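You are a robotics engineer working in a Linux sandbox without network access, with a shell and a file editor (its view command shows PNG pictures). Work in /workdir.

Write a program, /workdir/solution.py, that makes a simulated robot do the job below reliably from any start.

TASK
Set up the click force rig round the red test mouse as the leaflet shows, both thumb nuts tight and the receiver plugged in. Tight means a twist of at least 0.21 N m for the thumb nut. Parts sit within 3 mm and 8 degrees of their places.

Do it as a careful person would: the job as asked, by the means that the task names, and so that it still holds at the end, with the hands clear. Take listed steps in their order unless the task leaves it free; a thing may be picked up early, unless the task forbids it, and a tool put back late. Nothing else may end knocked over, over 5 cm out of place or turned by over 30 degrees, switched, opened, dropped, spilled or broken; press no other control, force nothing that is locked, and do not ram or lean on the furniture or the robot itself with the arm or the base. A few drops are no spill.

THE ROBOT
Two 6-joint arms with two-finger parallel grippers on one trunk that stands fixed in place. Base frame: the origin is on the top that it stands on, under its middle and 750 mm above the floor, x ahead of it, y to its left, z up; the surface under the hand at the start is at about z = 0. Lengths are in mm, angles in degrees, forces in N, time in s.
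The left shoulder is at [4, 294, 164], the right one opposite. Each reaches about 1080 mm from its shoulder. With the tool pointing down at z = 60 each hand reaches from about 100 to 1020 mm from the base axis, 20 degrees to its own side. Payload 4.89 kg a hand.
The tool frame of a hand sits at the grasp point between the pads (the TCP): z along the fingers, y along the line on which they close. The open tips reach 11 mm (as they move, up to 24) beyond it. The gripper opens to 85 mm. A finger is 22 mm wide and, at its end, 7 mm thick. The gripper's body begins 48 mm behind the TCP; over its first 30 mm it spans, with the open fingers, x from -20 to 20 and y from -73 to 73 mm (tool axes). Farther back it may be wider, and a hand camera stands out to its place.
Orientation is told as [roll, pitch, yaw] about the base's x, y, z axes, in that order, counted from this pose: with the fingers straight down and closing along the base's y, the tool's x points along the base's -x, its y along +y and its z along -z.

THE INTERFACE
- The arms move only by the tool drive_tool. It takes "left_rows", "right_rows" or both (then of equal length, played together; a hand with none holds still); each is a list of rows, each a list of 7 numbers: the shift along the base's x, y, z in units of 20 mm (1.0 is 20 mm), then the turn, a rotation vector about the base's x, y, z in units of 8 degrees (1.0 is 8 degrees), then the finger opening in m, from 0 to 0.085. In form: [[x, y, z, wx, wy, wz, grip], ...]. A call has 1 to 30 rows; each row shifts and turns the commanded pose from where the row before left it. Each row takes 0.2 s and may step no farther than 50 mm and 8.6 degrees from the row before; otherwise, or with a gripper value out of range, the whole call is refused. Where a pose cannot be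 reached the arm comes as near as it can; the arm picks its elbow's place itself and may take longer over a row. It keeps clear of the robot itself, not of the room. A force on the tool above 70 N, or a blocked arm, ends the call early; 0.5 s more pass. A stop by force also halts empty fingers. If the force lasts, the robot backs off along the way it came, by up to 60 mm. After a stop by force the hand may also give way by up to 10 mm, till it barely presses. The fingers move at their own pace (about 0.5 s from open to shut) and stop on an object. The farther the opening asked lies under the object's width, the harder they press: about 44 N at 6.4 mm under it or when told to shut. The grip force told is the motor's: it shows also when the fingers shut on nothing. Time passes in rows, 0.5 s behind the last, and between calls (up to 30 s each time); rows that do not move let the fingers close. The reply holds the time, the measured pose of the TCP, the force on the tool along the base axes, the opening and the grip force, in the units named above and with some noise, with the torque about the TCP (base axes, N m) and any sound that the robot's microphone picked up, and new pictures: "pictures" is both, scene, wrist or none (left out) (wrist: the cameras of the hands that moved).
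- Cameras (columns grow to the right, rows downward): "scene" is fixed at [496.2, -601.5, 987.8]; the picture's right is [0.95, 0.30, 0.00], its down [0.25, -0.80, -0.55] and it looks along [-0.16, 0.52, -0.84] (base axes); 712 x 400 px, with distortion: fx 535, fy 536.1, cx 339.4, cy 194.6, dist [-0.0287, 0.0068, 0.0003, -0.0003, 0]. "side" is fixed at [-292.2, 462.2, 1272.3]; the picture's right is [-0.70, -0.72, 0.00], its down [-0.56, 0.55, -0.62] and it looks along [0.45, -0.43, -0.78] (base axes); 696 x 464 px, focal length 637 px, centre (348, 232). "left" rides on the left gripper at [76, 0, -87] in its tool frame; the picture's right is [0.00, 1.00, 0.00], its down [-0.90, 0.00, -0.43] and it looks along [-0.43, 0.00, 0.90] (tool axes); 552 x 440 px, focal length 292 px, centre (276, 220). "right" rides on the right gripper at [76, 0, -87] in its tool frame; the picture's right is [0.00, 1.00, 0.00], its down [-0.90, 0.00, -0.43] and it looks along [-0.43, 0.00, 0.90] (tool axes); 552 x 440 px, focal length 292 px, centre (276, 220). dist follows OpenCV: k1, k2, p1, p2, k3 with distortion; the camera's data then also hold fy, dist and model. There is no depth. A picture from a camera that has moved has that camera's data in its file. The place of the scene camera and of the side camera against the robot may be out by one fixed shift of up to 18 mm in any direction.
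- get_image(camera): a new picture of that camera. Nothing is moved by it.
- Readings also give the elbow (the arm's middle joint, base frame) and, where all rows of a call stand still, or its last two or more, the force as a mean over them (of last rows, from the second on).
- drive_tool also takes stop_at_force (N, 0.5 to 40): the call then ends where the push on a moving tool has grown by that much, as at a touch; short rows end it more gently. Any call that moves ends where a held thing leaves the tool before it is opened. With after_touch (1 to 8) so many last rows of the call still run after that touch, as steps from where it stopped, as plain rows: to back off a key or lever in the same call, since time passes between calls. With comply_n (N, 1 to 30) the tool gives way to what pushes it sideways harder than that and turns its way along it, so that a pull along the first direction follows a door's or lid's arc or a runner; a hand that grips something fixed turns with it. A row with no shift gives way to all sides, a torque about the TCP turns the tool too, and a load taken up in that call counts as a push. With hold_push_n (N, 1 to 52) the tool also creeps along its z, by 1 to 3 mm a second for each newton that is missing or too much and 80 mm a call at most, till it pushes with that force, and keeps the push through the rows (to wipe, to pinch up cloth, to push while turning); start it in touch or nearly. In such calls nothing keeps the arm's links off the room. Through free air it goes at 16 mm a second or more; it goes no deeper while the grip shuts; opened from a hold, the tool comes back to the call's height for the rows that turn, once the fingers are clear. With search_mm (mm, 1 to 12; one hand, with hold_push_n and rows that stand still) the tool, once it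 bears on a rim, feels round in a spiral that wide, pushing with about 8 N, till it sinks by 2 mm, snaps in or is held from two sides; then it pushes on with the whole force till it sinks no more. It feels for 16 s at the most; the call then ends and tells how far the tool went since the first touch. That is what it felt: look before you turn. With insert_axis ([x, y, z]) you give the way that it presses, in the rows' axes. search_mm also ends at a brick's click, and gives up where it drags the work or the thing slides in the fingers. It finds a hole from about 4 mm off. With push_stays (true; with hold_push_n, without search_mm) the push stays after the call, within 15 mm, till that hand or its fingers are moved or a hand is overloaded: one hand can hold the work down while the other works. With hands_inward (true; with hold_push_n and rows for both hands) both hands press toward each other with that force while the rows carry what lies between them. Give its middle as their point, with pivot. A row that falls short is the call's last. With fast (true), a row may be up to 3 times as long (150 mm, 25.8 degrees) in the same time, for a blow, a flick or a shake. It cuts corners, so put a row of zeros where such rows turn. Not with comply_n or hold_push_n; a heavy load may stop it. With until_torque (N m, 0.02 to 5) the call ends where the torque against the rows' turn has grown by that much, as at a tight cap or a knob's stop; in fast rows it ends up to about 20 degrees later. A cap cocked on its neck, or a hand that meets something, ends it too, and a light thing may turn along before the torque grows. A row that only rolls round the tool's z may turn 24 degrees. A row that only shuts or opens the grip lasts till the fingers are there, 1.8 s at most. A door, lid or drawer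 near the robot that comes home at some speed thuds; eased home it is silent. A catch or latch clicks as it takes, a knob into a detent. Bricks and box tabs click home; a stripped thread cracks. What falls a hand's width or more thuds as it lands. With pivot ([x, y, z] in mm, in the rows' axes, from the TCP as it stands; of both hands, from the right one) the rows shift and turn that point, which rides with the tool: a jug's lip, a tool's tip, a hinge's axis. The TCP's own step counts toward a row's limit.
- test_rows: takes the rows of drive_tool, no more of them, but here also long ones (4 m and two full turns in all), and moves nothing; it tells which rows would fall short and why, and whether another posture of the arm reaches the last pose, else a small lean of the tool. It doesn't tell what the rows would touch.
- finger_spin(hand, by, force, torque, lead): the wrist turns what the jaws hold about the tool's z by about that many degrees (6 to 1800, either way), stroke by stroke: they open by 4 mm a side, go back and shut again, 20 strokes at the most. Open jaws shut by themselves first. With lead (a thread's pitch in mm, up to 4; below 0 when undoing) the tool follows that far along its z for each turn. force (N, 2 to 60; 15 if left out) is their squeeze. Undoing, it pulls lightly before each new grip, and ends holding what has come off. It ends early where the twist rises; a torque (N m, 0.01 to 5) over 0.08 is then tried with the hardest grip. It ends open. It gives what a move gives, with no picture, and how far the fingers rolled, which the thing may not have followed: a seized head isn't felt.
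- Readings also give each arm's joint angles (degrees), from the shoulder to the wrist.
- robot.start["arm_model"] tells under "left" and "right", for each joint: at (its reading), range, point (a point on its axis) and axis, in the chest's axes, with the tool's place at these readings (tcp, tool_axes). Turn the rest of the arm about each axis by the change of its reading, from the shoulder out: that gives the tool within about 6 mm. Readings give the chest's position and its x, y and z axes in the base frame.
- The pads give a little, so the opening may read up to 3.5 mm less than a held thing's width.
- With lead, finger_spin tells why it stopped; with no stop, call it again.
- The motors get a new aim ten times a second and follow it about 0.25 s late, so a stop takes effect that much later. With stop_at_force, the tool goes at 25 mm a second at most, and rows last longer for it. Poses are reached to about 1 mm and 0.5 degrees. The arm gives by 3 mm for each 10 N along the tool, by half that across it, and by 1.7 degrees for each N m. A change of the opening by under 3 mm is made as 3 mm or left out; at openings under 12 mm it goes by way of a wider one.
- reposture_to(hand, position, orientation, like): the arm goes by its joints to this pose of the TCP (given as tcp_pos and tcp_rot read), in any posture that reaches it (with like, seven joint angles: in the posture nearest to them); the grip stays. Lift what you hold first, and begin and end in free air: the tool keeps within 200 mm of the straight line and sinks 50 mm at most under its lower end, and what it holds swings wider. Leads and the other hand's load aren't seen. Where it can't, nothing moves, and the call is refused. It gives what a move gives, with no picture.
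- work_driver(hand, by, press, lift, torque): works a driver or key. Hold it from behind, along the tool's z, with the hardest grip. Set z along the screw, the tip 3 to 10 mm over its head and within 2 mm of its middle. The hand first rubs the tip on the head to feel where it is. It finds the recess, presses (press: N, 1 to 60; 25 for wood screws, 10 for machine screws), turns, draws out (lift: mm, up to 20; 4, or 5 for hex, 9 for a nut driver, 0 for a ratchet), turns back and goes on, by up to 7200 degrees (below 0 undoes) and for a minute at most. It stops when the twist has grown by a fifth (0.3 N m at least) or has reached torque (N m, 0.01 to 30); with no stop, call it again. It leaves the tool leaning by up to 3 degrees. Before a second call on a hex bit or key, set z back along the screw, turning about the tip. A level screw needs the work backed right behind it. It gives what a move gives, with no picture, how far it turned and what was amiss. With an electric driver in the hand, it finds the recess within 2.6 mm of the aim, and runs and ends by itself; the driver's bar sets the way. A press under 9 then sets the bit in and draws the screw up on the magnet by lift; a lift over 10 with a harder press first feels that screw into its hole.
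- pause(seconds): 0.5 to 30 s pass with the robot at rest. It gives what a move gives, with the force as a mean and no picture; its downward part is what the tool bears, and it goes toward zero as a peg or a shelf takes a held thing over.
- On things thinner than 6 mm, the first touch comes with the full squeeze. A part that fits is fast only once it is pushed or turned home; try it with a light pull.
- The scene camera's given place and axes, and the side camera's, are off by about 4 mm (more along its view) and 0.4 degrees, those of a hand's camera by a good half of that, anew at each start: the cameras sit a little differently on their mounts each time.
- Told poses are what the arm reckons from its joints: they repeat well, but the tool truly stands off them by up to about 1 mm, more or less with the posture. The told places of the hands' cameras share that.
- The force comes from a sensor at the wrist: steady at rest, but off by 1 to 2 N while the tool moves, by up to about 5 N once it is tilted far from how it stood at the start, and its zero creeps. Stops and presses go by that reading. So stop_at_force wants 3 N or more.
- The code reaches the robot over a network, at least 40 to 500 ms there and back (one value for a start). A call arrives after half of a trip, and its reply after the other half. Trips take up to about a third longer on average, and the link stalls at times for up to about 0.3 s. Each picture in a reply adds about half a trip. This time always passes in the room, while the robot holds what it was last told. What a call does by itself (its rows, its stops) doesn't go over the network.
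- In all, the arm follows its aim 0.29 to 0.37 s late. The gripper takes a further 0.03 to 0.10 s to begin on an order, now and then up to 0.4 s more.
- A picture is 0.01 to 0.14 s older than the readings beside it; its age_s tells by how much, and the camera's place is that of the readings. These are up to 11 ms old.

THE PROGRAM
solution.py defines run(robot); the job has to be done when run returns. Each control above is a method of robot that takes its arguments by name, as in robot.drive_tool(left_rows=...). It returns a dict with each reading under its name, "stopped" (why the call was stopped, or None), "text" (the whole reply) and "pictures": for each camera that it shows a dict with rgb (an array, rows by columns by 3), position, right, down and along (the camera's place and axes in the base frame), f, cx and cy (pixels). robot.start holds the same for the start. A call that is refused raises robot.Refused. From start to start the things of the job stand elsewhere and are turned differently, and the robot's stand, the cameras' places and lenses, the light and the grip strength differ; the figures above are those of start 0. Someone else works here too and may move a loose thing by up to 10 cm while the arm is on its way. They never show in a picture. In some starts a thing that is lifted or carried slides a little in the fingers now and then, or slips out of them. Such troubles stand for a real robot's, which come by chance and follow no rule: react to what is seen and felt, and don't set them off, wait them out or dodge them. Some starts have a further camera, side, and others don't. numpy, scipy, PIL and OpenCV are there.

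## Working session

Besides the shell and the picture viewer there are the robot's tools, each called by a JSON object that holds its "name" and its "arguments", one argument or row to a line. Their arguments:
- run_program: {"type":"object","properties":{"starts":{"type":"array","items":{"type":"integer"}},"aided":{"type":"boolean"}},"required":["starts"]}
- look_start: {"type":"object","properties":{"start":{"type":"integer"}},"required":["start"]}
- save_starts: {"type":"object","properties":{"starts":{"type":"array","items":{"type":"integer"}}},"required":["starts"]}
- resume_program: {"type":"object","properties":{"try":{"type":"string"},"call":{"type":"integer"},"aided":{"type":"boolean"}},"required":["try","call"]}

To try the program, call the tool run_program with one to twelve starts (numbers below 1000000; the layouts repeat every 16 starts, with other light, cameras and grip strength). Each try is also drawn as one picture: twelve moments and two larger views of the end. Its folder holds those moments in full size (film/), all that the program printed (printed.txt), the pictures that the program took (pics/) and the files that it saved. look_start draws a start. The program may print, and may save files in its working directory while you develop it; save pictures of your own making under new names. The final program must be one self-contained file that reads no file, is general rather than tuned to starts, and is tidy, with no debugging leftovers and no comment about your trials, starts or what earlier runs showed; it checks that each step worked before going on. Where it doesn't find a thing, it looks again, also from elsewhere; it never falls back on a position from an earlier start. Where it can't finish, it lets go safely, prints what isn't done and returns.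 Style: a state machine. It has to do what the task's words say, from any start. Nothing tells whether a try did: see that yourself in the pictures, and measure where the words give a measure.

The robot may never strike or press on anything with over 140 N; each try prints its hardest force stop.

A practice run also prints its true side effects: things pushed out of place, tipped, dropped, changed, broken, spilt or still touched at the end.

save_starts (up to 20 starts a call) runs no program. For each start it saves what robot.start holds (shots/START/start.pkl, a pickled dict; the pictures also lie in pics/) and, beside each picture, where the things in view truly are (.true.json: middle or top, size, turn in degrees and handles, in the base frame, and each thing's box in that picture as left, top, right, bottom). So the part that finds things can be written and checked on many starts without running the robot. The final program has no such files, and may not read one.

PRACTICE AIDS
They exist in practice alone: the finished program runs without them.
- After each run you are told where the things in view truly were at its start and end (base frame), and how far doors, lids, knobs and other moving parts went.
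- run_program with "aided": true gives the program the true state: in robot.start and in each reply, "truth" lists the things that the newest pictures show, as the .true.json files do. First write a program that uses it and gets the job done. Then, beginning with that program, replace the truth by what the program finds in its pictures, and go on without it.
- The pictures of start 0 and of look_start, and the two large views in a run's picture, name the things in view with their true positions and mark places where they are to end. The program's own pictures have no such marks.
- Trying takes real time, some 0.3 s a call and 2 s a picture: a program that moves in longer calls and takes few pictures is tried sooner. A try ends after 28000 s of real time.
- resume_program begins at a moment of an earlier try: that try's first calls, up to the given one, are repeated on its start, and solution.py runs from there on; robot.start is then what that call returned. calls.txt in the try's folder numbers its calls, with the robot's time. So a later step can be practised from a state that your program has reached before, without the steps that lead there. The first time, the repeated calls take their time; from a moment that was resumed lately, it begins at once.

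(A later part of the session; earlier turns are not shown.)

```bash
cd /workdir; cat src/10_geometry.py src/20_body.py src/30_shapes.py
```

```text
"""Sets up the click force rig round the red test mouse, in the order of its leaflet.

Lengths are in mm, angles in degrees, forces in N. A pose is a 4 x 4 matrix in the base frame.
"""
import copy
import functools
import itertools
from dataclasses import dataclass, field, replace

import cv2
import numpy as np
from scipy.ndimage import value_indices
from scipy.optimize import least_squares
from scipy.sparse.csgraph import dijkstra
from scipy.spatial import ConvexHull, cKDTree
from scipy.spatial.transform import Rotation

# ---------------------------------------------------------------------------- geometry

X, Y, Z = np.eye(3)


class Trouble(Exception):
    """A step did not work out as planned."""


def shift(*vector):
    pose = np.eye(4)
    pose[:3, 3] = np.ravel(vector)
    return pose


def turn(axis, degrees=1.0):
    """The rotation about the axis by its length times the degrees."""
    pose = np.eye(4)
    pose[:3, :3] = cv2.Rodrigues(np.radians(degrees) * np.asarray(axis, float))[0]
    return pose


def apply(pose, points):
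    return np.asarray(points, float) @ pose[:3, :3].T + pose[:3, 3]


def inverse(pose):
    return np.linalg.inv(pose)


def unit(vectors):
    return vectors / (np.linalg.norm(vectors, axis=-1, keepdims=True) + 1e-12)


def heading(vector):
    return float(np.degrees(np.arctan2(vector[1], vector[0])))


def wrapped(degrees, period=360.0):
    return (degrees + period / 2) % period - period / 2


def rotation_between(start, end):
    """The rotation vector, in degrees and base axes, that turns one pose into the other."""
    return Rotation.from_matrix(end[:3, :3] @ start[:3, :3].T).as_rotvec(degrees=True)


def distance(first, second):
    return float(np.linalg.norm(first[:3, 3] - second[:3, 3]))


def raised(pose, height):
    return shift(0, 0, height) @ pose


def upright(point, yaw=0.0):
    return shift(point) @ turn(Z, yaw)


def tool_pose(point, yaw=0.0, lean=0.0):
    """The tool pointing down; a positive lean raises its camera's side."""
    return upright(point, yaw) @ turn(Y, 180.0 + lean)


def box_corners(low, high):
    return np.array(list(itertools.product(*zip(low, high))), float)


def circle(radius, z=0.0, centre=(0.0, 0.0), count=32):
    angles = np.arange(count) * 2 * np.pi / count
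    return np.c_[centre[0] + radius * np.cos(angles), centre[1] + radius * np.sin(angles), np.full(count, z)]


def rectangle(half_x, half_y, z, centre=(0.0, 0.0)):
    return np.array([[centre[0] + a * half_x, centre[1] + b * half_y, z]
                     for a, b in ((1, 1), (-1, 1), (-1, -1), (1, -1))], float)


# ---------------------------------------------------------------------------- the robot's body

CAMERA_MOUNT = shift(75.7, 0, -87.3) @ turn(Y, -25.55) @ turn(Z, 90)
WIDE_OPEN = 85.0


def tip_reach(gap):
    """How far the finger tips, which swing on links, reach beyond the TCP."""
    return float(np.sqrt(57.15 ** 2 - (gap / 2 - 5.6) ** 2)) - 32.75


def hand_boxes(gap):
    """The hand as boxes in the tool frame; the first two are the pads."""
    tip, half = tip_reach(gap), gap / 2
    finger = [(11, half, half + 7.5, tip - 38, tip),
              (8, half, half + 14, tip - 38, tip - 8),
              (13.5, half, half + 22, tip - 56, tip - 38),
              (13.5, half, max(half + 31, 44), -58, tip - 45),
              (20, min(half, 22), half + 16, -60, tip - 58),
              (14, 0, max(half + 31, 66), -98, -56)]
    boxes = []
    for half_x, inner, outer, back, front in finger:
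        boxes += [[(-half_x, inner, back), (half_x, outer, front)], [(-half_x, -outer, back), (half_x, -inner, front)]]
    boxes += [[(-32, -42, -85), (32, 42, -56)], [(-40, -42, -150), (40, 42, -80)],
              [(-64, -17, -118), (-30, 17, -64)], [(30, -17, -128), (104, 17, -80)]]
    return np.array(boxes, float)


def beads(start, end, radius, count):
    """Balls (x, y, z, radius) in a row, for a batch of poses."""
    share = np.linspace(0, 1, count)[:, None]
    centres = start[..., None, :] * (1 - share) + end[..., None, :] * share
    return np.concatenate([centres, np.full(centres.shape[:-1] + (1,), float(radius))], axis=-1)


def ball_gap(first, second):
    """The least gap between two sets of balls, for each pose of the batch."""
    a, b = first[..., :3], np.swapaxes(second[..., :3], -1, -2)
    apart = np.sqrt(np.abs((a * a).sum(-1, keepdims=True) + (b * b).sum(-2, keepdims=True) - 2 * a @ b))
    return (apart - first[..., :, None, 3] - second[..., None, :, 3]).min(axis=(-1, -2))


MAST_POLE = beads(np.array([-15.0, 0.0, 110.0]), np.array([-140.0, 0.0, 760.0]), 24, 22)


class Linkage:
    """An arm's kinematics in its working posture, elbow up and wrist ahead."""
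    UPPER, FORE, SIDESTEP, WRIST, TOOL = 425.0, 392.0, 134.0, 100.0, 242.0

    def __init__(self, model, chest):
        self.foot = np.add(chest, model["point"][0])
        self.sense = float(np.sign(model["axis"][0][2]))
        self.limits = np.delete(np.array(model["range"]), 2, axis=0)

    def easy_yaw(self, point):
        """The yaw of a tool pointing down at this point that leaves the last joint in the middle of its range."""
        flat = (point - self.foot)[:2]
        return heading(flat) - self.sense * np.degrees(np.arcsin(min(self.SIDESTEP / np.linalg.norm(flat), 1.0)))

    def solve(self, poses, gap):
        """Joint angles and the balls that fill each limb, for a batch of tool poses."""
        tcp, across, closing, along = (poses[:, :3, k] for k in (3, 0, 1, 2))
        knuckle = tcp - self.TOOL * along
        flat = knuckle - self.foot
        radius = np.maximum(np.hypot(flat[:, 0], flat[:, 1]), self.SIDESTEP)
        swing = np.arctan2(flat[:, 1], flat[:, 0]) - self.sense * np.arcsin(self.SIDESTEP / radius)
        ahead = np.c_[np.cos(swing), np.sin(swing), 0 * swing]
        aside = self.sense * np.cross(Z, ahead)
        wrist_axis = self.sense * unit(np.cross(along, aside))
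        wrist = knuckle - self.WRIST * wrist_axis
        out, up = ((wrist - self.foot) * ahead).sum(1), wrist[:, 2] - self.foot[2]
        cosine = (out ** 2 + up ** 2 - self.UPPER ** 2 - self.FORE ** 2) / (2 * self.UPPER * self.FORE)
        bend = np.arccos(np.clip(cosine, -1, 1))
        lift = np.arctan2(out, up) - np.arctan2(self.FORE * np.sin(bend), self.UPPER + self.FORE * np.cos(bend))
        nod = lift + bend + np.arctan2(wrist_axis[:, 2], (wrist_axis * ahead).sum(1))
        cant = np.arccos(np.clip((along * aside).sum(1), -1, 1))
        roll = self.sense * np.arctan2((wrist_axis * closing).sum(1), -(wrist_axis * across).sum(1))
        joints = np.degrees(np.c_[self.sense * swing, lift, bend, nod, cant, roll])

        foot = self.foot + 0 * tcp
        elbow = foot + self.UPPER * (np.sin(lift)[:, None] * ahead + np.cos(lift)[:, None] * Z)
        spread = (gap / 2 + 8) * closing
        limbs = {
            "shoulder": [beads(foot - 130 * Z, foot + 20 * Z, 62, 5), beads(foot + 40 * aside, foot + 158 * aside, 60, 4)],
            "upper": [beads(foot + 138 * aside, elbow + 138 * aside, 50, 11),
                      beads(elbow + 27 * aside, elbow + 147 * aside, 56, 3)],
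            "fore": [beads(elbow + 7 * aside, wrist - 127 * aside, 40, 11)],
            "wrist": [beads(wrist - 147 * aside, wrist, 40, 5), beads(wrist - 10 * wrist_axis, knuckle, 40, 4),
                      beads(knuckle - 20 * along, knuckle + 80 * along, 40, 4)],
            "hand": [beads(tcp - 140 * along, tcp - 90 * along, 42, 3),
                     beads(tcp - 105 * along + 84 * across, tcp - 90 * along - 46 * across, 26, 2),
                     beads(tcp - 72 * along - 46 * closing, tcp - 72 * along + 46 * closing, 26, 2),
                     beads(tcp - 32 * along + spread + 8 * closing, tcp + 10 * along + spread, 15, 3),
                     beads(tcp - 32 * along - spread - 8 * closing, tcp + 10 * along - spread, 15, 3)],
        }
        return joints, {name: np.concatenate(rows, axis=1) for name, rows in limbs.items()}


# ---------------------------------------------------------------------------- shapes of the things

# For each paint, the direction in RGB in which it stands out from what lies round it.
CONTRAST = {
    "white": (0.33, 0.33, 0.33), "steel": (0.33, 0.33, 0.33), "cream": (1.5, 1.5, -2.0), "black": (-0.33, -0.33, -0.33),
    "slate": (-0.9, -0.3, 0.4), "hole": (-0.33, -0.33, -0.33), "red": (0.6, -0.4, -0.2),
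    "orange": (0.5, 0.0, -0.5), "brass": (0.4, 0.2, -0.6), "blue": (-0.6, 0.0, 0.5), "wheel": (-0.6, 0.4, 0.2),
}


class Piece:
    """A convex solid in one paint; one with no paint only hides and obstructs."""

    def __init__(self, paint, points):
        hull = ConvexHull(points)
        self.paint, self.points = paint, np.asarray(points, float)[hull.vertices]
        self.planes = np.unique(hull.equations.round(4), axis=0)
        self.centre = (self.points.min(0) + self.points.max(0)) / 2
        self.radius = np.linalg.norm(self.points - self.centre, axis=1).max()

    def entry(self, eye, points):
        """Where each ray from the eye enters the solid: 1 at its point, infinite for a miss."""
        rays, entry = points - eye, np.full(len(points), np.inf)
        to_centre = self.centre - eye
        near = to_centre @ to_centre - (unit(rays) @ to_centre) ** 2 < self.radius ** 2
        if near.any():
            slope = rays[near] @ self.planes[:, :3].T
            share = -(self.planes[:, :3] @ eye + self.planes[:, 3]) / np.where(slope == 0, 1e-9, slope)
            enter, leave = np.where(slope < 0, share, 0).max(1), np.where(slope >= 0, share, np.inf).min(1)
            entry[near] = np.where(enter < leave, enter, np.inf)
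        return entry

    def skin(self):
        """Points that cover the surface."""
        low, high = self.points.min(0), self.points.max(0)
        pitch = np.clip(self.radius / 12, 1.5, 6.0)
        ticks = [np.linspace(a, b, int((b - a) / pitch) + 2) for a, b in zip(low, high)]
        grid = np.stack(np.meshgrid(*ticks), axis=-1).reshape(-1, 3)
        heights = grid @ self.planes[:, :3].T + self.planes[:, 3]
        height, face = heights.max(1), heights.argmax(1)
        shell = (height < 0.01) & (height > -0.9 * pitch)
        return np.vstack([self.points[::3], (grid - height[:, None] * self.planes[face, :3])[shell]])


class Shape:
    """Convex pieces, and flat marks on them: each a paint, an outline and the way that it faces."""

    def __init__(self, pieces, marks=()):
        self.pieces, self.marks = pieces, marks
        self.points = np.vstack([piece.points for piece in pieces])
        self.skin = np.vstack([piece.skin() for piece in pieces])
        self.centre = (self.points.min(0) + self.points.max(0)) / 2
        self.radius = np.linalg.norm(self.points - self.centre, axis=1).max()
        self.height = self.points[:, 2].max()
        self.boxes = np.array([[piece.points.min(0), piece.points.max(0)] for piece in pieces])


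def lathed(paint, profile, centre=(0.0, 0.0)):
    return Piece(paint, np.vstack([circle(radius, z, centre) for z, radius in profile]))


def block(paint, half_x, half_y, bottom, top, centre=(0.0, 0.0)):
    return Piece(paint, np.vstack([rectangle(half_x, half_y, z, centre) for z in (bottom, top)]))


def hole(radius, z, centre=(0.0, 0.0)):
    return "hole", circle(radius, z, centre), Z


def bore(radius, top, centre=(0.0, 0.0)):
    return [hole(radius, top, centre), ("hole", circle(radius, 0.0, centre), -Z)]


def mouse_layers(layers):
    """Rounded outlines, each given by its height, rear, front and half width."""
    along, across = circle(1.0, count=48)[:, :2].T
    along, across = np.sign(along) * np.abs(along) ** 0.68, np.sign(across) * np.abs(across) ** 0.68
    across *= 1 - 0.024 * along
    return np.vstack([np.c_[(front + rear + along * (front - rear)) / 2, across * half, np.full(48, z)]
                      for z, rear, front, half in layers])


# The rig's frame lies on the table under the middle of the plate, x toward the posts.
PLATE_TOP, POST_TOP, SOCKET_TOP = 14.0, 79.0, 32.0
PIN_HOLES = [(41.45, 26.42), (41.45, -26.42), (-47.8, 27.87), (-47.8, -27.87)]
POSTS = [(25.0, 78.0), (25.0, -78.0)]
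GUIDES = [(25.0, 14.5), (25.0, -14.5)]
SOCKET = (-38.0, -78.0)
LETTERING = [rectangle(7, 45, PLATE_TOP, (-71, 25)), rectangle(7, 14, SOCKET_TOP, (-54, -78))]
BENCH_DEPTH = 205.0  # how far the bench is free behind the leaflet's lower edge
HOLDER_FLOOR = 9.0
RACK_TOP = 20.0
RACK_HOLES = [(x, y) for x in (24.0, -22.0) for y in (60.0, 20.0, -20.0, -60.0)]

SHAPES = {
    "plate": Shape([block("slate", 80, 110, 0, PLATE_TOP), block("black", 18, 23, PLATE_TOP, SOCKET_TOP, (-43, -78))]
                   + [lathed(None, [(PLATE_TOP, 4), (66, 4)], at) for at in POSTS]
                   + [lathed("steel", [(66, 4), (76, 4), (POST_TOP, 3)], at) for at in POSTS]
                   + [lathed("white", [(PLATE_TOP, 4), (PLATE_TOP + 0.4, 4)], at) for at in rectangle(70, 100, 0)],
                   [hole(4.2, PLATE_TOP, at) for at in PIN_HOLES]
                   + [("hole", rectangle(2.5, 6.25, SOCKET_TOP, SOCKET), Z)]),
    "rack": Shape([block("black", 45, 85, 0, RACK_TOP)],
                  [hole(radius, RACK_TOP, at) for at, radius in zip(RACK_HOLES, (6.25, 6.25, 3.2, 3.2) + (4.3,) * 4)]),
    "holder": Shape([block("black", 20, 25, 0, 20)]),
    "leaflet": Shape([Piece("white", apply(shift(0, 0, 4) @ turn(Y, -60.3), box_corners((0, -210, -3), (302, 210, 0)))),
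                      Piece(None, apply(shift(0, 0, 4) @ turn(Y, -60.3), box_corners((0, -209, -9), (60, 209, -1)))),
                      Piece(None, np.vstack([rectangle(85, 100, 0, (95, 0)), rectangle(1, 100, 200, (125, 0))]))]),
    "mast": Shape([lathed(None, [(0, 47), (85, 47)]), block(None, 84, 30, 85, 109, (-4, 0))]),
    "pin": Shape([lathed("steel", [(0, 2.8), (1.2, 3.9), (9, 3.9)]), lathed("cream", [(9, 6), (23, 6), (28.5, 3.4)])]),
    "spacer": Shape([lathed("black", [(0, 10), (40, 10)])], bore(4.4, 40)),
    "nut": Shape([lathed("black", [(0, 8), (3.4, 8)]), lathed("orange", [(3.4, 14.7), (15, 14.7)])], bore(4.2, 15)),
    "bush": Shape([lathed("white", [(0, 6), (11, 6)]), lathed("white", [(11, 9.5), (20, 9.5)])], bore(3.3, 20)),
    "weight": Shape([lathed("brass", [(0, 11), (18, 11)])], bore(3.3, 18)),
    "plunger": Shape([lathed("black", [(0, 1), (1.5, 2.1), (5.5, 3)]), lathed("steel", [(5.5, 2.7), (40.2, 2.7)]),
                      lathed("steel", [(40.2, 8.9), (44.3, 8.9)]), lathed("steel", [(44.3, 2.6), (66, 2.6), (69, 1.4)])]),
    "bridge": Shape([block("blue", 95, 16, 0, 12)],
                    [rim for x, radius in ((78, 4.8), (-78, 4.8), (14.5, 6.25), (-14.5, 6.25))
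                     for rim in bore(radius, 12, (x, 0))]),
    "receiver": Shape([block("steel", 2.25, 6, 0, 12),
                       Piece("red", np.vstack([block(None, 3.3, 7.3, 12, 33).points, block(None, 3.9, 7.9, 12.6, 32.4).points]))]),
    "mouse": Shape([Piece(None, mouse_layers([(0, -48, 48, 26), (6, -49, 49, 27)])),
                    Piece("red", mouse_layers([(6, -50, 50, 27.7), (12, -50.3, 50.3, 28), (18, -49.5, 48.8, 28.3),
                                               (24, -44.3, 38, 25.3), (29, -34.3, 18.6, 17), (32, -20, 0, 6)]))],
                   [("wheel", apply(shift(27.5, 0, 27.3) @ turn(Y, 14), rectangle(11.5, 4.5, 0)), Z)]),
}


@dataclass(eq=False)
class Hold:
    """A place where the pads can take a part, in the part's frame."""
    width: float
    band: tuple  # the stretch of the part's axis that should lie between the pads
    flat: float = 0.0  # half the length of the faces that the pads meet; 0 where the part is round
    closing: tuple = (0, 1, 0)
    floors: tuple = ()  # each a direction, and how far along it from the part's end the pads have to stay
    penalty: float = 0.0  # holds that have one serve only to move the part to a better place
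    aside: tuple = (0, 0)  # where the pads' middle is, off the part's axis

    def fills(self, gap):
        return -4.5 < gap - self.width < 2

    @property
    def face(self):
        return np.array([(self.aside[0] + x, self.aside[1], z)
                         for x in sorted({-self.flat, 0, self.flat}) for z in np.linspace(*self.band, 12)])


@dataclass
class Part:
    """What there is to know about a kind of part, apart from its shape."""
    count: int
    paint: str
    tilts: tuple  # at which it can rest on a level surface
    holds: list
    sunk: float  # the height on it that the pads have to stay above when it is seated
    symmetry: float = 0.0  # the turn about its axis that leaves it the same; 0 for any
    reversible: bool = False  # the same upside down


def by_the_ends(length):
    return Hold(length, (length / 2,) * 2, flat=1.5, closing=(0, 0, 1), penalty=3.0)


PARTS = {
    "mouse": Part(1, "red", (0,), [Hold(56, (10, 20), 10, way) for way in (Y, -Y)], 4, symmetry=360),
    "bridge": Part(1, "blue", (0,), [Hold(32, (2, 12), 10, penalty=abs(x) / 30, aside=(x, 0)) for x in (0, 40, -40, 80, -80)],
                   1, symmetry=180, reversible=True),
    "receiver": Part(1, "red", (0, 90), [Hold(15.5, (17, 33), 3.5, way) for way in (Y, -Y)] + [by_the_ends(33)], 12,
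                     symmetry=360),
    "nut": Part(2, "orange", (0, 180, 90), [Hold(29.5, (4, 15))], 2),
    "weight": Part(2, "brass", (0, 90), [Hold(22, (4, 18)), by_the_ends(18)], 0, reversible=True),
    "spacer": Part(2, "black", (0, 90), [Hold(20, (23, 40)), by_the_ends(40)], 0, reversible=True),
    "pin": Part(4, "white", (0, 90), [Hold(12, (11, 23)), by_the_ends(28.5)], 10),
    "bush": Part(2, "white", (0, 180, 90, 70), [Hold(19, (11, 20)), by_the_ends(20)], 11),
    "plunger": Part(2, "white", (80.7,), [Hold(6, (46, 66), floors=((Z, 46.0),)),
                                          Hold(6, (18, 38), floors=((-Z, 30.5),), penalty=1.0)]
                    + [Hold(4.1, (42.2, 42.2), 1.5, Z, ((X, 13.0),), 4.0, (6.5, y)) for y in (0, 5, -5)], 44.3),
}


@dataclass(eq=False)
class Thing:
    kind: str
    pose: np.ndarray
    score: float = 1.0
    sharpness: float = 0.0
    failures: int = 0

    @property
    def shape(self):
        return SHAPES[self.kind]

    @property
    def centre(self):
        return apply(self.pose, self.shape.centre)

    @property
    def tilt(self):
        return float(np.degrees(np.arccos(np.clip(self.pose[2, 2], -1, 1))))


def resting_pose(kind, attitude, yaw, spot):
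    """The pose of a part that rests with its middle over the spot."""
    shape, pose = SHAPES[kind], turn(Z, yaw) @ attitude
    return shift(np.subtract(spot, (*apply(pose, shape.centre)[:2], apply(pose, shape.points)[:, 2].min()))) @ pose
```

```bash
cd /workdir; cat src/40_vision.py src/45_finding.py
```

```text
# ---------------------------------------------------------------------------- fitting shapes to pictures

@dataclass
class Camera:
    """What has been learnt about a hand's camera: how it sits off its told place, and its colour cast."""
    mount_error: np.ndarray = field(default_factory=lambda: np.zeros(6))
    offsets: list = field(default_factory=list)
    tints: list = field(default_factory=list)


class View:
    """A picture of a hand's camera, with the part of it that the robot leaves clear."""

    def __init__(self, picture, camera, tcp, gap, robot_balls=()):
        self.focal, self.middle = float(picture["f"]), np.array([picture["cx"], picture["cy"]]) - 0.5
        image = cv2.GaussianBlur(picture["rgb"].astype(np.float32), (0, 0), 0.6) + 6
        if len(camera.tints) < 5:
            camera.tints.append(np.median((image / image.mean(axis=2, keepdims=True))[:260:4, ::4], axis=(0, 1)))
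        self.image = image / np.median(camera.tints, axis=0)
        told = shift(picture["position"])
        told[:3, :3] = Rotation.from_matrix(np.array([picture[key] for key in ("right", "down", "along")]).T).as_matrix()
        camera.offsets.append((told @ inverse(CAMERA_MOUNT))[:3, 3] - tcp)
        self.tool = shift(-np.median(camera.offsets, axis=0)) @ told @ inverse(CAMERA_MOUNT)
        self.gap, self.robot_balls = gap, robot_balls
        self.place(camera.mount_error)
        self.mask_robot()

    def place(self, mount_error):
        """Sets the camera's pose, in the frame of the arm's own readings."""
        self.pose = self.tool @ CAMERA_MOUNT @ shift(mount_error[:3]) @ turn(mount_error[3:])
        self.eye = self.pose[:3, 3]

    def mask_robot(self):
        clear = np.ones(self.image.shape[:2], np.uint8)
        for low, high in hand_boxes(self.gap)[:-2]:
            self.fill(clear, apply(self.tool, box_corners(np.maximum(low, (-99, -99, -100)), high)), 0)
        for *centre, radius in self.robot_balls:
            if self.depth(centre) > radius + 20:
                across = np.linalg.svd([centre - self.eye])[2][1:]
                self.fill(clear, centre + circle(1.15 * radius, count=12)[:, :2] @ across, 0)
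        self.clear = cv2.erode(clear, np.ones((3, 3), np.uint8), borderValue=0)

    def moved_with_hand(self, other):
        """This picture as if taken from where the other was, which is right for what the hand holds."""
        view = copy.copy(self)
        view.tool, view.pose, view.eye = other.tool, other.pose, other.eye
        return view

    def depth(self, points):
        return (np.asarray(points) - self.eye) @ self.pose[:3, 2]

    def scale(self, point):
        """Pixels for each mm at the point."""
        return self.focal / max(self.depth(point), 20.0)

    def project(self, points):
        local = (np.asarray(points) - self.eye) @ self.pose[:3, :3]
        return local[..., :2] / np.maximum(local[..., 2:], 5.0) * self.focal + self.middle

    def on_level(self, pixels, z):
        """Where the pixels' rays meet a level plane."""
        flat = (np.asarray(pixels, float) - self.middle) / self.focal
        rays = flat @ self.pose[:3, :2].T + self.pose[:3, 2]
        return self.eye + rays * (z - self.eye[2]) / np.minimum(rays[..., 2:], -1e-3)

    def shows(self, pixels):
        rows, columns = self.clear.shape
        at = np.clip(np.round(pixels), 0, (columns - 1, rows - 1)).astype(int)
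        return self.clear[at[..., 1], at[..., 0]] > 0

    def overlooks(self, point, radius=0.0):
        """Whether the place lies in the picture, near and steeply enough under the camera to be made out."""
        ray, reach = np.subtract(point, self.eye), self.middle + radius * self.scale(point)
        return np.linalg.norm(ray) < min(520, -1.6 * ray[2]) and (np.abs(self.project(point) - self.middle) < reach).all()

    def covers(self, things, pixel):
        return hidden(self.eye, self.on_level([pixel], -50.0), things)[0]

    def fill(self, canvas, points, value):
        hull = cv2.convexHull(np.round(self.project(points)).astype(np.int32))
        cv2.fillConvexPoly(canvas, hull, value)

    def cover(self, solids, margin=0):
        """The pixels that these convex solids, each given by its points, take up."""
        canvas = np.zeros_like(self.clear)
        for points in solids:
            self.fill(canvas, points, 1)
        return (cv2.dilate(canvas, np.ones((2 * margin + 1,) * 2, np.uint8)) if margin else canvas).view(bool)

    def silhouette(self, things, margin=0):
        return self.cover([apply(thing.pose, piece.points) for thing in things for piece in thing.shape.pieces], margin)

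    def painted_share(self, thing, others=()):
        """How much of a part's visible surface shows its paint, as a share (up to 1) of what is to be expected."""
        rows, columns = np.nonzero(self.silhouette([thing]) & self.clear.view(bool))
        pixels = np.c_[columns, rows][::len(rows) // 300 + 1]
        if len(pixels) and others:
            rays, back = self.on_level(pixels, self.eye[2] - 1), inverse(thing.pose)
            depths = np.min([piece.entry(apply(back, self.eye), apply(back, rays)) for piece in thing.shape.pieces], axis=0)
            hit = np.isfinite(depths)
            pixels = pixels[hit][~hidden(self.eye, self.eye + (rays[hit] - self.eye) * depths[hit, None], others)]
        shown = self.paints[PARTS[thing.kind].paint][pixels[:, 1], pixels[:, 0]]
        return min(1.0, np.count_nonzero(shown) / (len(shown) + 1) / (0.12 if thing.kind == "pin" else 0.3))

    def sample(self, pixels):
        return cv2.remap(self.image, pixels.astype(np.float32), None, cv2.INTER_CUBIC, borderMode=cv2.BORDER_REPLICATE)

    def paints(self):
        """For each paint, how strongly (0 to 4) each pixel shows it."""
        hue, saturation, _ = cv2.split(cv2.cvtColor(self.image.astype(np.float32) / 255, cv2.COLOR_RGB2HSV))
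        light = np.log(self.image.mean(axis=2))
        window = np.ones((int(36 * self.focal / (self.eye[2] - 20)) | 1,) * 2, np.uint8)
        grey, vivid = saturation < 0.3, np.digitize(saturation, (0.38,))
        usual = cv2.medianBlur((light * 40).astype(np.uint8), min(2 * len(window) + 1, 201)) / 40
        bright = cv2.morphologyEx(light, cv2.MORPH_TOPHAT, window)
        maps = {"white": grey * (bright > 0.22) * (1 + np.digitize(np.minimum(bright, light - usual + 0.08), (0.22, 0.45, 0.8))),
                "black": grey * np.digitize(cv2.morphologyEx(light, cv2.MORPH_BLACKHAT, window), (0.3, 0.6, 1.0))}
        for paint, middle, spread in (("red", -3, 13), ("orange", 20, 10), ("brass", 45, 15), ("blue", 218, 20)):
            maps[paint] = (np.abs(wrapped(hue - middle)) < spread) * (saturation > 0.48 if paint == "blue" else vivid)
        return {paint: (strength * self.clear).astype(np.uint8) for paint, strength in maps.items()}


def in_line(eye, thing, other, margin):
    """Whether the other thing may hide some of the thing from the eye."""
    sight, offset = thing.centre - eye, other.centre - eye
    share = np.clip(offset @ sight / (sight @ sight), 0, 1)
    return np.linalg.norm(offset - share * sight) < other.shape.radius + thing.shape.radius + margin


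def hidden(eye, points, things):
    covered = np.zeros(len(points), bool)
    directions = unit(points - eye)
    for thing in things:
        to_centre = thing.centre - eye
        if (to_centre @ to_centre - (directions @ to_centre) ** 2 < thing.shape.radius ** 2).any():
            back = inverse(thing.pose)
            for piece in thing.shape.pieces:
                covered |= piece.entry(apply(back, eye), apply(back, points)) < 0.985
    return covered


def along_loop(points, pixels):
    """Points a few pixels apart on a closed outline, and its outward normals in the picture."""
    sides = np.roll(pixels, -1, axis=0) - pixels
    lengths = np.linalg.norm(sides, axis=1) + 1e-9
    ends = np.cumsum(lengths)
    count = int(np.clip(min(ends[-1] / 2, 70 + ends[-1] / 10), 8, 500))
    marks = (np.arange(count) + 0.5) * ends[-1] / count
    side = np.searchsorted(ends, marks)
    share = (1 - (ends[side] - marks) / lengths[side])[:, None]
    normals = unit(sides[side, ::-1] * (1, -1))
    normals *= np.sign((normals * (pixels[side] - pixels.mean(0))).sum(1, keepdims=True))
    return points[side] * (1 - share) + points[(side + 1) % len(points)] * share, normals


class Outline:
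    """The edges that a thing should show in a view, and the edges that the picture has near them."""
    PITCH = 0.5

    def __init__(self, thing, view, others=(), within=None):
        eye = apply(inverse(thing.pose), view.eye)
        loops = [(None, paint, rim) for paint, rim, facing in thing.shape.marks if unit(eye - rim[0]) @ facing > 0.3]
        for piece in thing.shape.pieces:
            if piece.paint:
                pixels = view.project(apply(thing.pose, piece.points)).astype(np.float32)
                loops.append((piece, piece.paint, piece.points[cv2.convexHull(pixels, returnPoints=False).ravel()]))
        points, normals, paints = [], [], []
        shaded = np.linalg.norm(thing.centre - view.tool[:3, 3]) < 45
        for owner, paint, loop in loops:
            spots, outward = along_loop(loop, view.project(apply(thing.pose, loop)))
            seen = np.ones(len(spots), bool)
            for piece in thing.shape.pieces:
                if piece is not owner:
                    seen &= piece.entry(eye, spots) > (9.0 if piece.paint == paint else 0.995)
            points.append(spots[seen])
            normals.append(outward[seen])
            paints += ["steel" if shaded and paint in ("white", "cream") else paint] * int(seen.sum())
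        points = apply(thing.pose, np.vstack(points))
        seen = view.shows(view.project(points))
        seen[seen] = ~hidden(view.eye, points[seen], others)
        if within is not None:
            seen &= np.linalg.norm(points - within[0], axis=1) < within[1]
        self.view, self.share = view, seen.mean()
        self.points, self.normals, self.paints = points[seen], np.vstack(normals)[seen], np.array(paints)[seen]
        self.pixels = view.project(self.points)

    def scan(self, span):
        """Offsets and strengths (0 to 1) of the picture's edges along each normal."""
        steps = np.arange(-int(span / self.PITCH) - 3, int(span / self.PITCH) + 4) * self.PITCH
        colours = self.view.sample(self.pixels[:, None] + steps[:, None] * self.normals[:, None])
        level = np.einsum("nsc,nc->ns", colours, np.array([CONTRAST[paint] for paint in self.paints]))
        drop = level[:, :-4] - level[:, 4:]
        drop = np.where((self.paints == "steel")[:, None], np.maximum(drop, -0.7 * drop), drop)
        before, peak, after = drop[:, :-2], drop[:, 1:-1], drop[:, 2:]
        is_edge = (peak > before) & (peak >= after) & (peak > 0)
        offsets = steps[3:-3] + is_edge * self.PITCH * (before - after) / np.minimum(2 * (before + after - 2 * peak), -1e-6)
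        contrast = peak / (colours[:, 3:-3].mean(axis=2) + 15)
        return offsets, is_edge * contrast ** 2 / (contrast ** 2 + 0.07 ** 2)

    def slopes(self, freedoms, pivot):
        """Pixels that each edge moves outward for a unit of each freedom."""
        moved = [self.points + free[:3] + np.cross(np.radians(free[3:]), self.points - pivot) for free in freedoms]
        return ((self.view.project(moved) - self.pixels) * self.normals).sum(axis=2).T


def sliding(*directions):
    return [np.r_[direction, 0, 0, 0] for direction in directions]


def turning(thing, *axes):
    """Turns of the size that move the thing's ends by 1 mm."""
    return [np.r_[0, 0, 0, np.degrees(axis / thing.shape.radius)] for axis in axes]


@dataclass
class Fit:
    pose: np.ndarray
    score: float = 0.0
    share: float = 0.0
    edges: int = 0


def best_shift(slopes, strengths, reach, scale):
    """The step on a grid that lays the outline on the most edges, and that grid's pitch in pixels."""
    count = int(min(np.ceil(reach * scale), {1: 30, 2: 14, 3: 7}.get(slopes.shape[1], 2)))
    grid = np.array(list(itertools.product(np.linspace(-reach, reach, 2 * count + 1), repeat=slopes.shape[1])))
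    pitch = max(reach * scale / count, 1.0)
    width = 0.8 * pitch / Outline.PITCH
    votes = np.minimum(cv2.GaussianBlur(strengths, (6 * int(width) + 7, 1), width) * width * 2.5, 1.0)
    columns = np.clip(np.round(grid @ slopes.T / Outline.PITCH).astype(int) + votes.shape[1] // 2, 0, votes.shape[1] - 1)
    tally = votes[np.arange(len(votes)), columns].mean(axis=1) - 0.02 * (grid ** 2).sum(axis=1) / reach ** 2
    return grid[tally.argmax()], pitch


def fit(thing, views, freedoms, reach, others=(), within=None, stiffness=0.3):
    """Moves the thing along the freedoms, by up to the reach, till its outline lies on the pictures' edges."""
    pose, freedoms = thing.pose, np.array(freedoms)
    others = [other for other in others if other is not thing and any(in_line(view.eye, thing, other, reach) for view in views)]
    for search in [reach, reach / 3, 0.0] if reach > 4 else [reach, 0.0]:
        trial = Thing(thing.kind, pose)
        outlines = [Outline(trial, view, others, within) for view in views]
        outlines = [outline for outline in outlines if len(outline.points) >= 6]
        if not outlines:
            return Fit(pose)
        scale = max(outline.view.scale(outline.points.mean(axis=0)) for outline in outlines)
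        scans = [outline.scan(1.8 * search * scale + 4) for outline in outlines]
        offsets, strengths = (np.vstack(parts) for parts in zip(*scans))
        slopes = np.vstack([outline.slopes(freedoms, trial.centre) for outline in outlines])
        step, slack = best_shift(slopes, strengths, search, scale) if search else (np.zeros(len(freedoms)), 1.0)
        for tolerance in np.geomspace(1.2 * slack, 0.55 + 0.12 * scale, 6):
            pull = strengths * np.exp(-0.5 * ((offsets - (slopes @ step)[:, None]) / tolerance) ** 2)
            weights, wanted = pull.max(axis=1), offsets[np.arange(len(pull)), pull.argmax(axis=1)]
            weighted = slopes.T * weights
            step = np.linalg.solve(weighted @ slopes + stiffness * np.eye(len(step)), weighted @ wanted)
        move = step @ freedoms
        pose = shift(trial.centre + move[:3]) @ turn(move[3:]) @ shift(-trial.centre) @ pose
    weights = (strengths * np.exp(-0.5 * ((offsets - (slopes @ step)[:, None]) / (0.45 + 0.27 * scale)) ** 2)).max(axis=1)
    telltale = np.isin(np.concatenate([outline.paints for outline in outlines]), ("hole", "wheel", "black"))
    score = 0.8 * weights.mean() + 0.2 * weights[telltale if telltale.sum() > 3 else slice(None)].mean()
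    return Fit(pose, float(score), max(outline.share for outline in outlines), len(weights))


def calibrated_mount(plate, views):
    """How a hand's camera sits off its told place, from views of the plate at several rolls of the wrist."""
    found = []
    for view in views:
        pose = fit(plate, [view], sliding(X, Y, Z), 8).pose
        pose = fit(Thing("plate", pose), [view], sliding(X, Y, Z) + turning(plate, X, Y, Z), 0).pose
        outline = Outline(Thing("plate", pose), view)
        offsets, strengths = outline.scan(2)
        pull = strengths * np.exp(-offsets ** 2)
        edge = outline.pixels + outline.normals * offsets[np.arange(len(pull)), pull.argmax(axis=1), None]
        weights = pull.max(axis=1) * np.where(outline.paints == "hole", 1.0, 0.3)
        found.append((view, apply(inverse(pose), outline.points), edge, outline.normals * weights[:, None]))

    def plate_pose(values):
        return shift(values[6], values[7], 0) @ plate.pose @ turn(values[8:11])

    def misfit(values):
        rows = [values[:3] / 20, values[3:6] / 0.8, values[8:10] / 0.3]
        for view, points, edge, normals in found:
            view.place(values[:6])
            rows.append(((view.project(apply(plate_pose(values), points)) - edge) * normals).sum(axis=1))
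        return np.concatenate(rows)

    values = least_squares(misfit, np.zeros(11), loss="soft_l1", f_scale=0.3).x
    return values[:6], plate_pose(values), float(np.std(misfit(values)))


# ---------------------------------------------------------------------------- finding things

def dark_spots(view, z):
    """Where small dark spots would lie if they were holes at this level."""
    light = np.log(view.image.mean(axis=2))
    depth = cv2.morphologyEx(light, cv2.MORPH_BLACKHAT, np.ones((15, 15), np.uint8))
    _, _, stats, centres = cv2.connectedComponentsWithStats(((depth > 0.55) & (view.clear > 0)).astype(np.uint8))
    spots = view.on_level(centres[1:], z)
    sizes = stats[1:, 2:4].max(axis=1) / np.array([view.scale(spot) for spot in spots])
    return spots[(sizes > 4) & (sizes < 18)]


def find_by_holes(kind, holes, level, views):
    """The thing whose pattern of holes shows best in the views, or None."""
    holes, best = np.c_[holes, np.full(len(holes), level)], None
    for view in views:
        spots, guesses = dark_spots(view, level), []
        for first, second in itertools.permutations(spots, 2):
            for a, b in itertools.combinations(holes, 2):
                if abs(np.linalg.norm(second - first) - np.linalg.norm(b - a)) < 2.5:
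                    pose = upright(first, heading(second - first) - heading(b - a)) @ shift(-a)
                    matches = (np.linalg.norm(apply(pose, holes)[:, None] - spots, axis=2).min(axis=1) < 3.5).sum()
                    if matches >= max(3, len(holes) - 2) and all(np.abs(pose - other).max() > 1.5 for other in guesses):
                        guesses.append(pose)
        for pose in guesses:
            thing = Thing(kind, pose)
            found = fit(thing, [view], sliding(X, Y, Z) + turning(thing, Z), 2)
            score = found.score * min(1.0, found.share / 0.8)
            if best is None or score > best.score:
                best = Thing(kind, upright(found.pose[:3, 3] * (1, 1, 0), heading(found.pose[:3, 0])), score)
    return best if best and best.score > 0.35 else None


def find_leaflet(views):
    """The leaflet, from a bright corner whose long side is its lower edge, or None."""
    guesses = []
    for view in views:
        light = view.image.min(axis=2)
        bright = ((light > 1.25 * np.median(light[view.clear > 0])) & (view.clear > 0)).astype(np.uint8)
        bright = cv2.morphologyEx(bright, cv2.MORPH_CLOSE, np.ones((7, 7), np.uint8))
        for contour in cv2.findContours(bright, cv2.RETR_EXTERNAL, cv2.CHAIN_APPROX_SIMPLE)[0]:
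            corners = view.on_level(cv2.approxPolyDP(contour, 2.5, True)[:, 0], 3.0)
            for start, end in zip(corners, np.roll(corners, -1, axis=0)):
                yaw = wrapped(heading(end - start) + 90)
                if 60 < np.linalg.norm(end - start) < 440 and abs(yaw) < 45:
                    for pose in (upright(start * (1, 1, 0), yaw) @ shift(0, -210, 0),
                                 upright(end * (1, 1, 0), yaw) @ shift(0, 210, 0)):
                        thing = Thing("leaflet", pose)
                        face = view.silhouette([thing]) & (view.clear > 0)
                        inks = sum(view.paints[paint][face].sum() for paint in ("red", "orange", "brass", "blue"))
                        if inks > 60 and bright[face].mean() > 0.4:
                            guesses.append(thing)
    fits = [fit(thing, views, sliding(X, Y) + turning(thing, Z), 6) for thing in guesses]
    best = max(fits, key=lambda found: found.score ** 2 * found.edges, default=None)
    return Thing("leaflet", best.pose, best.score) if best and best.score > 0.25 else None
```

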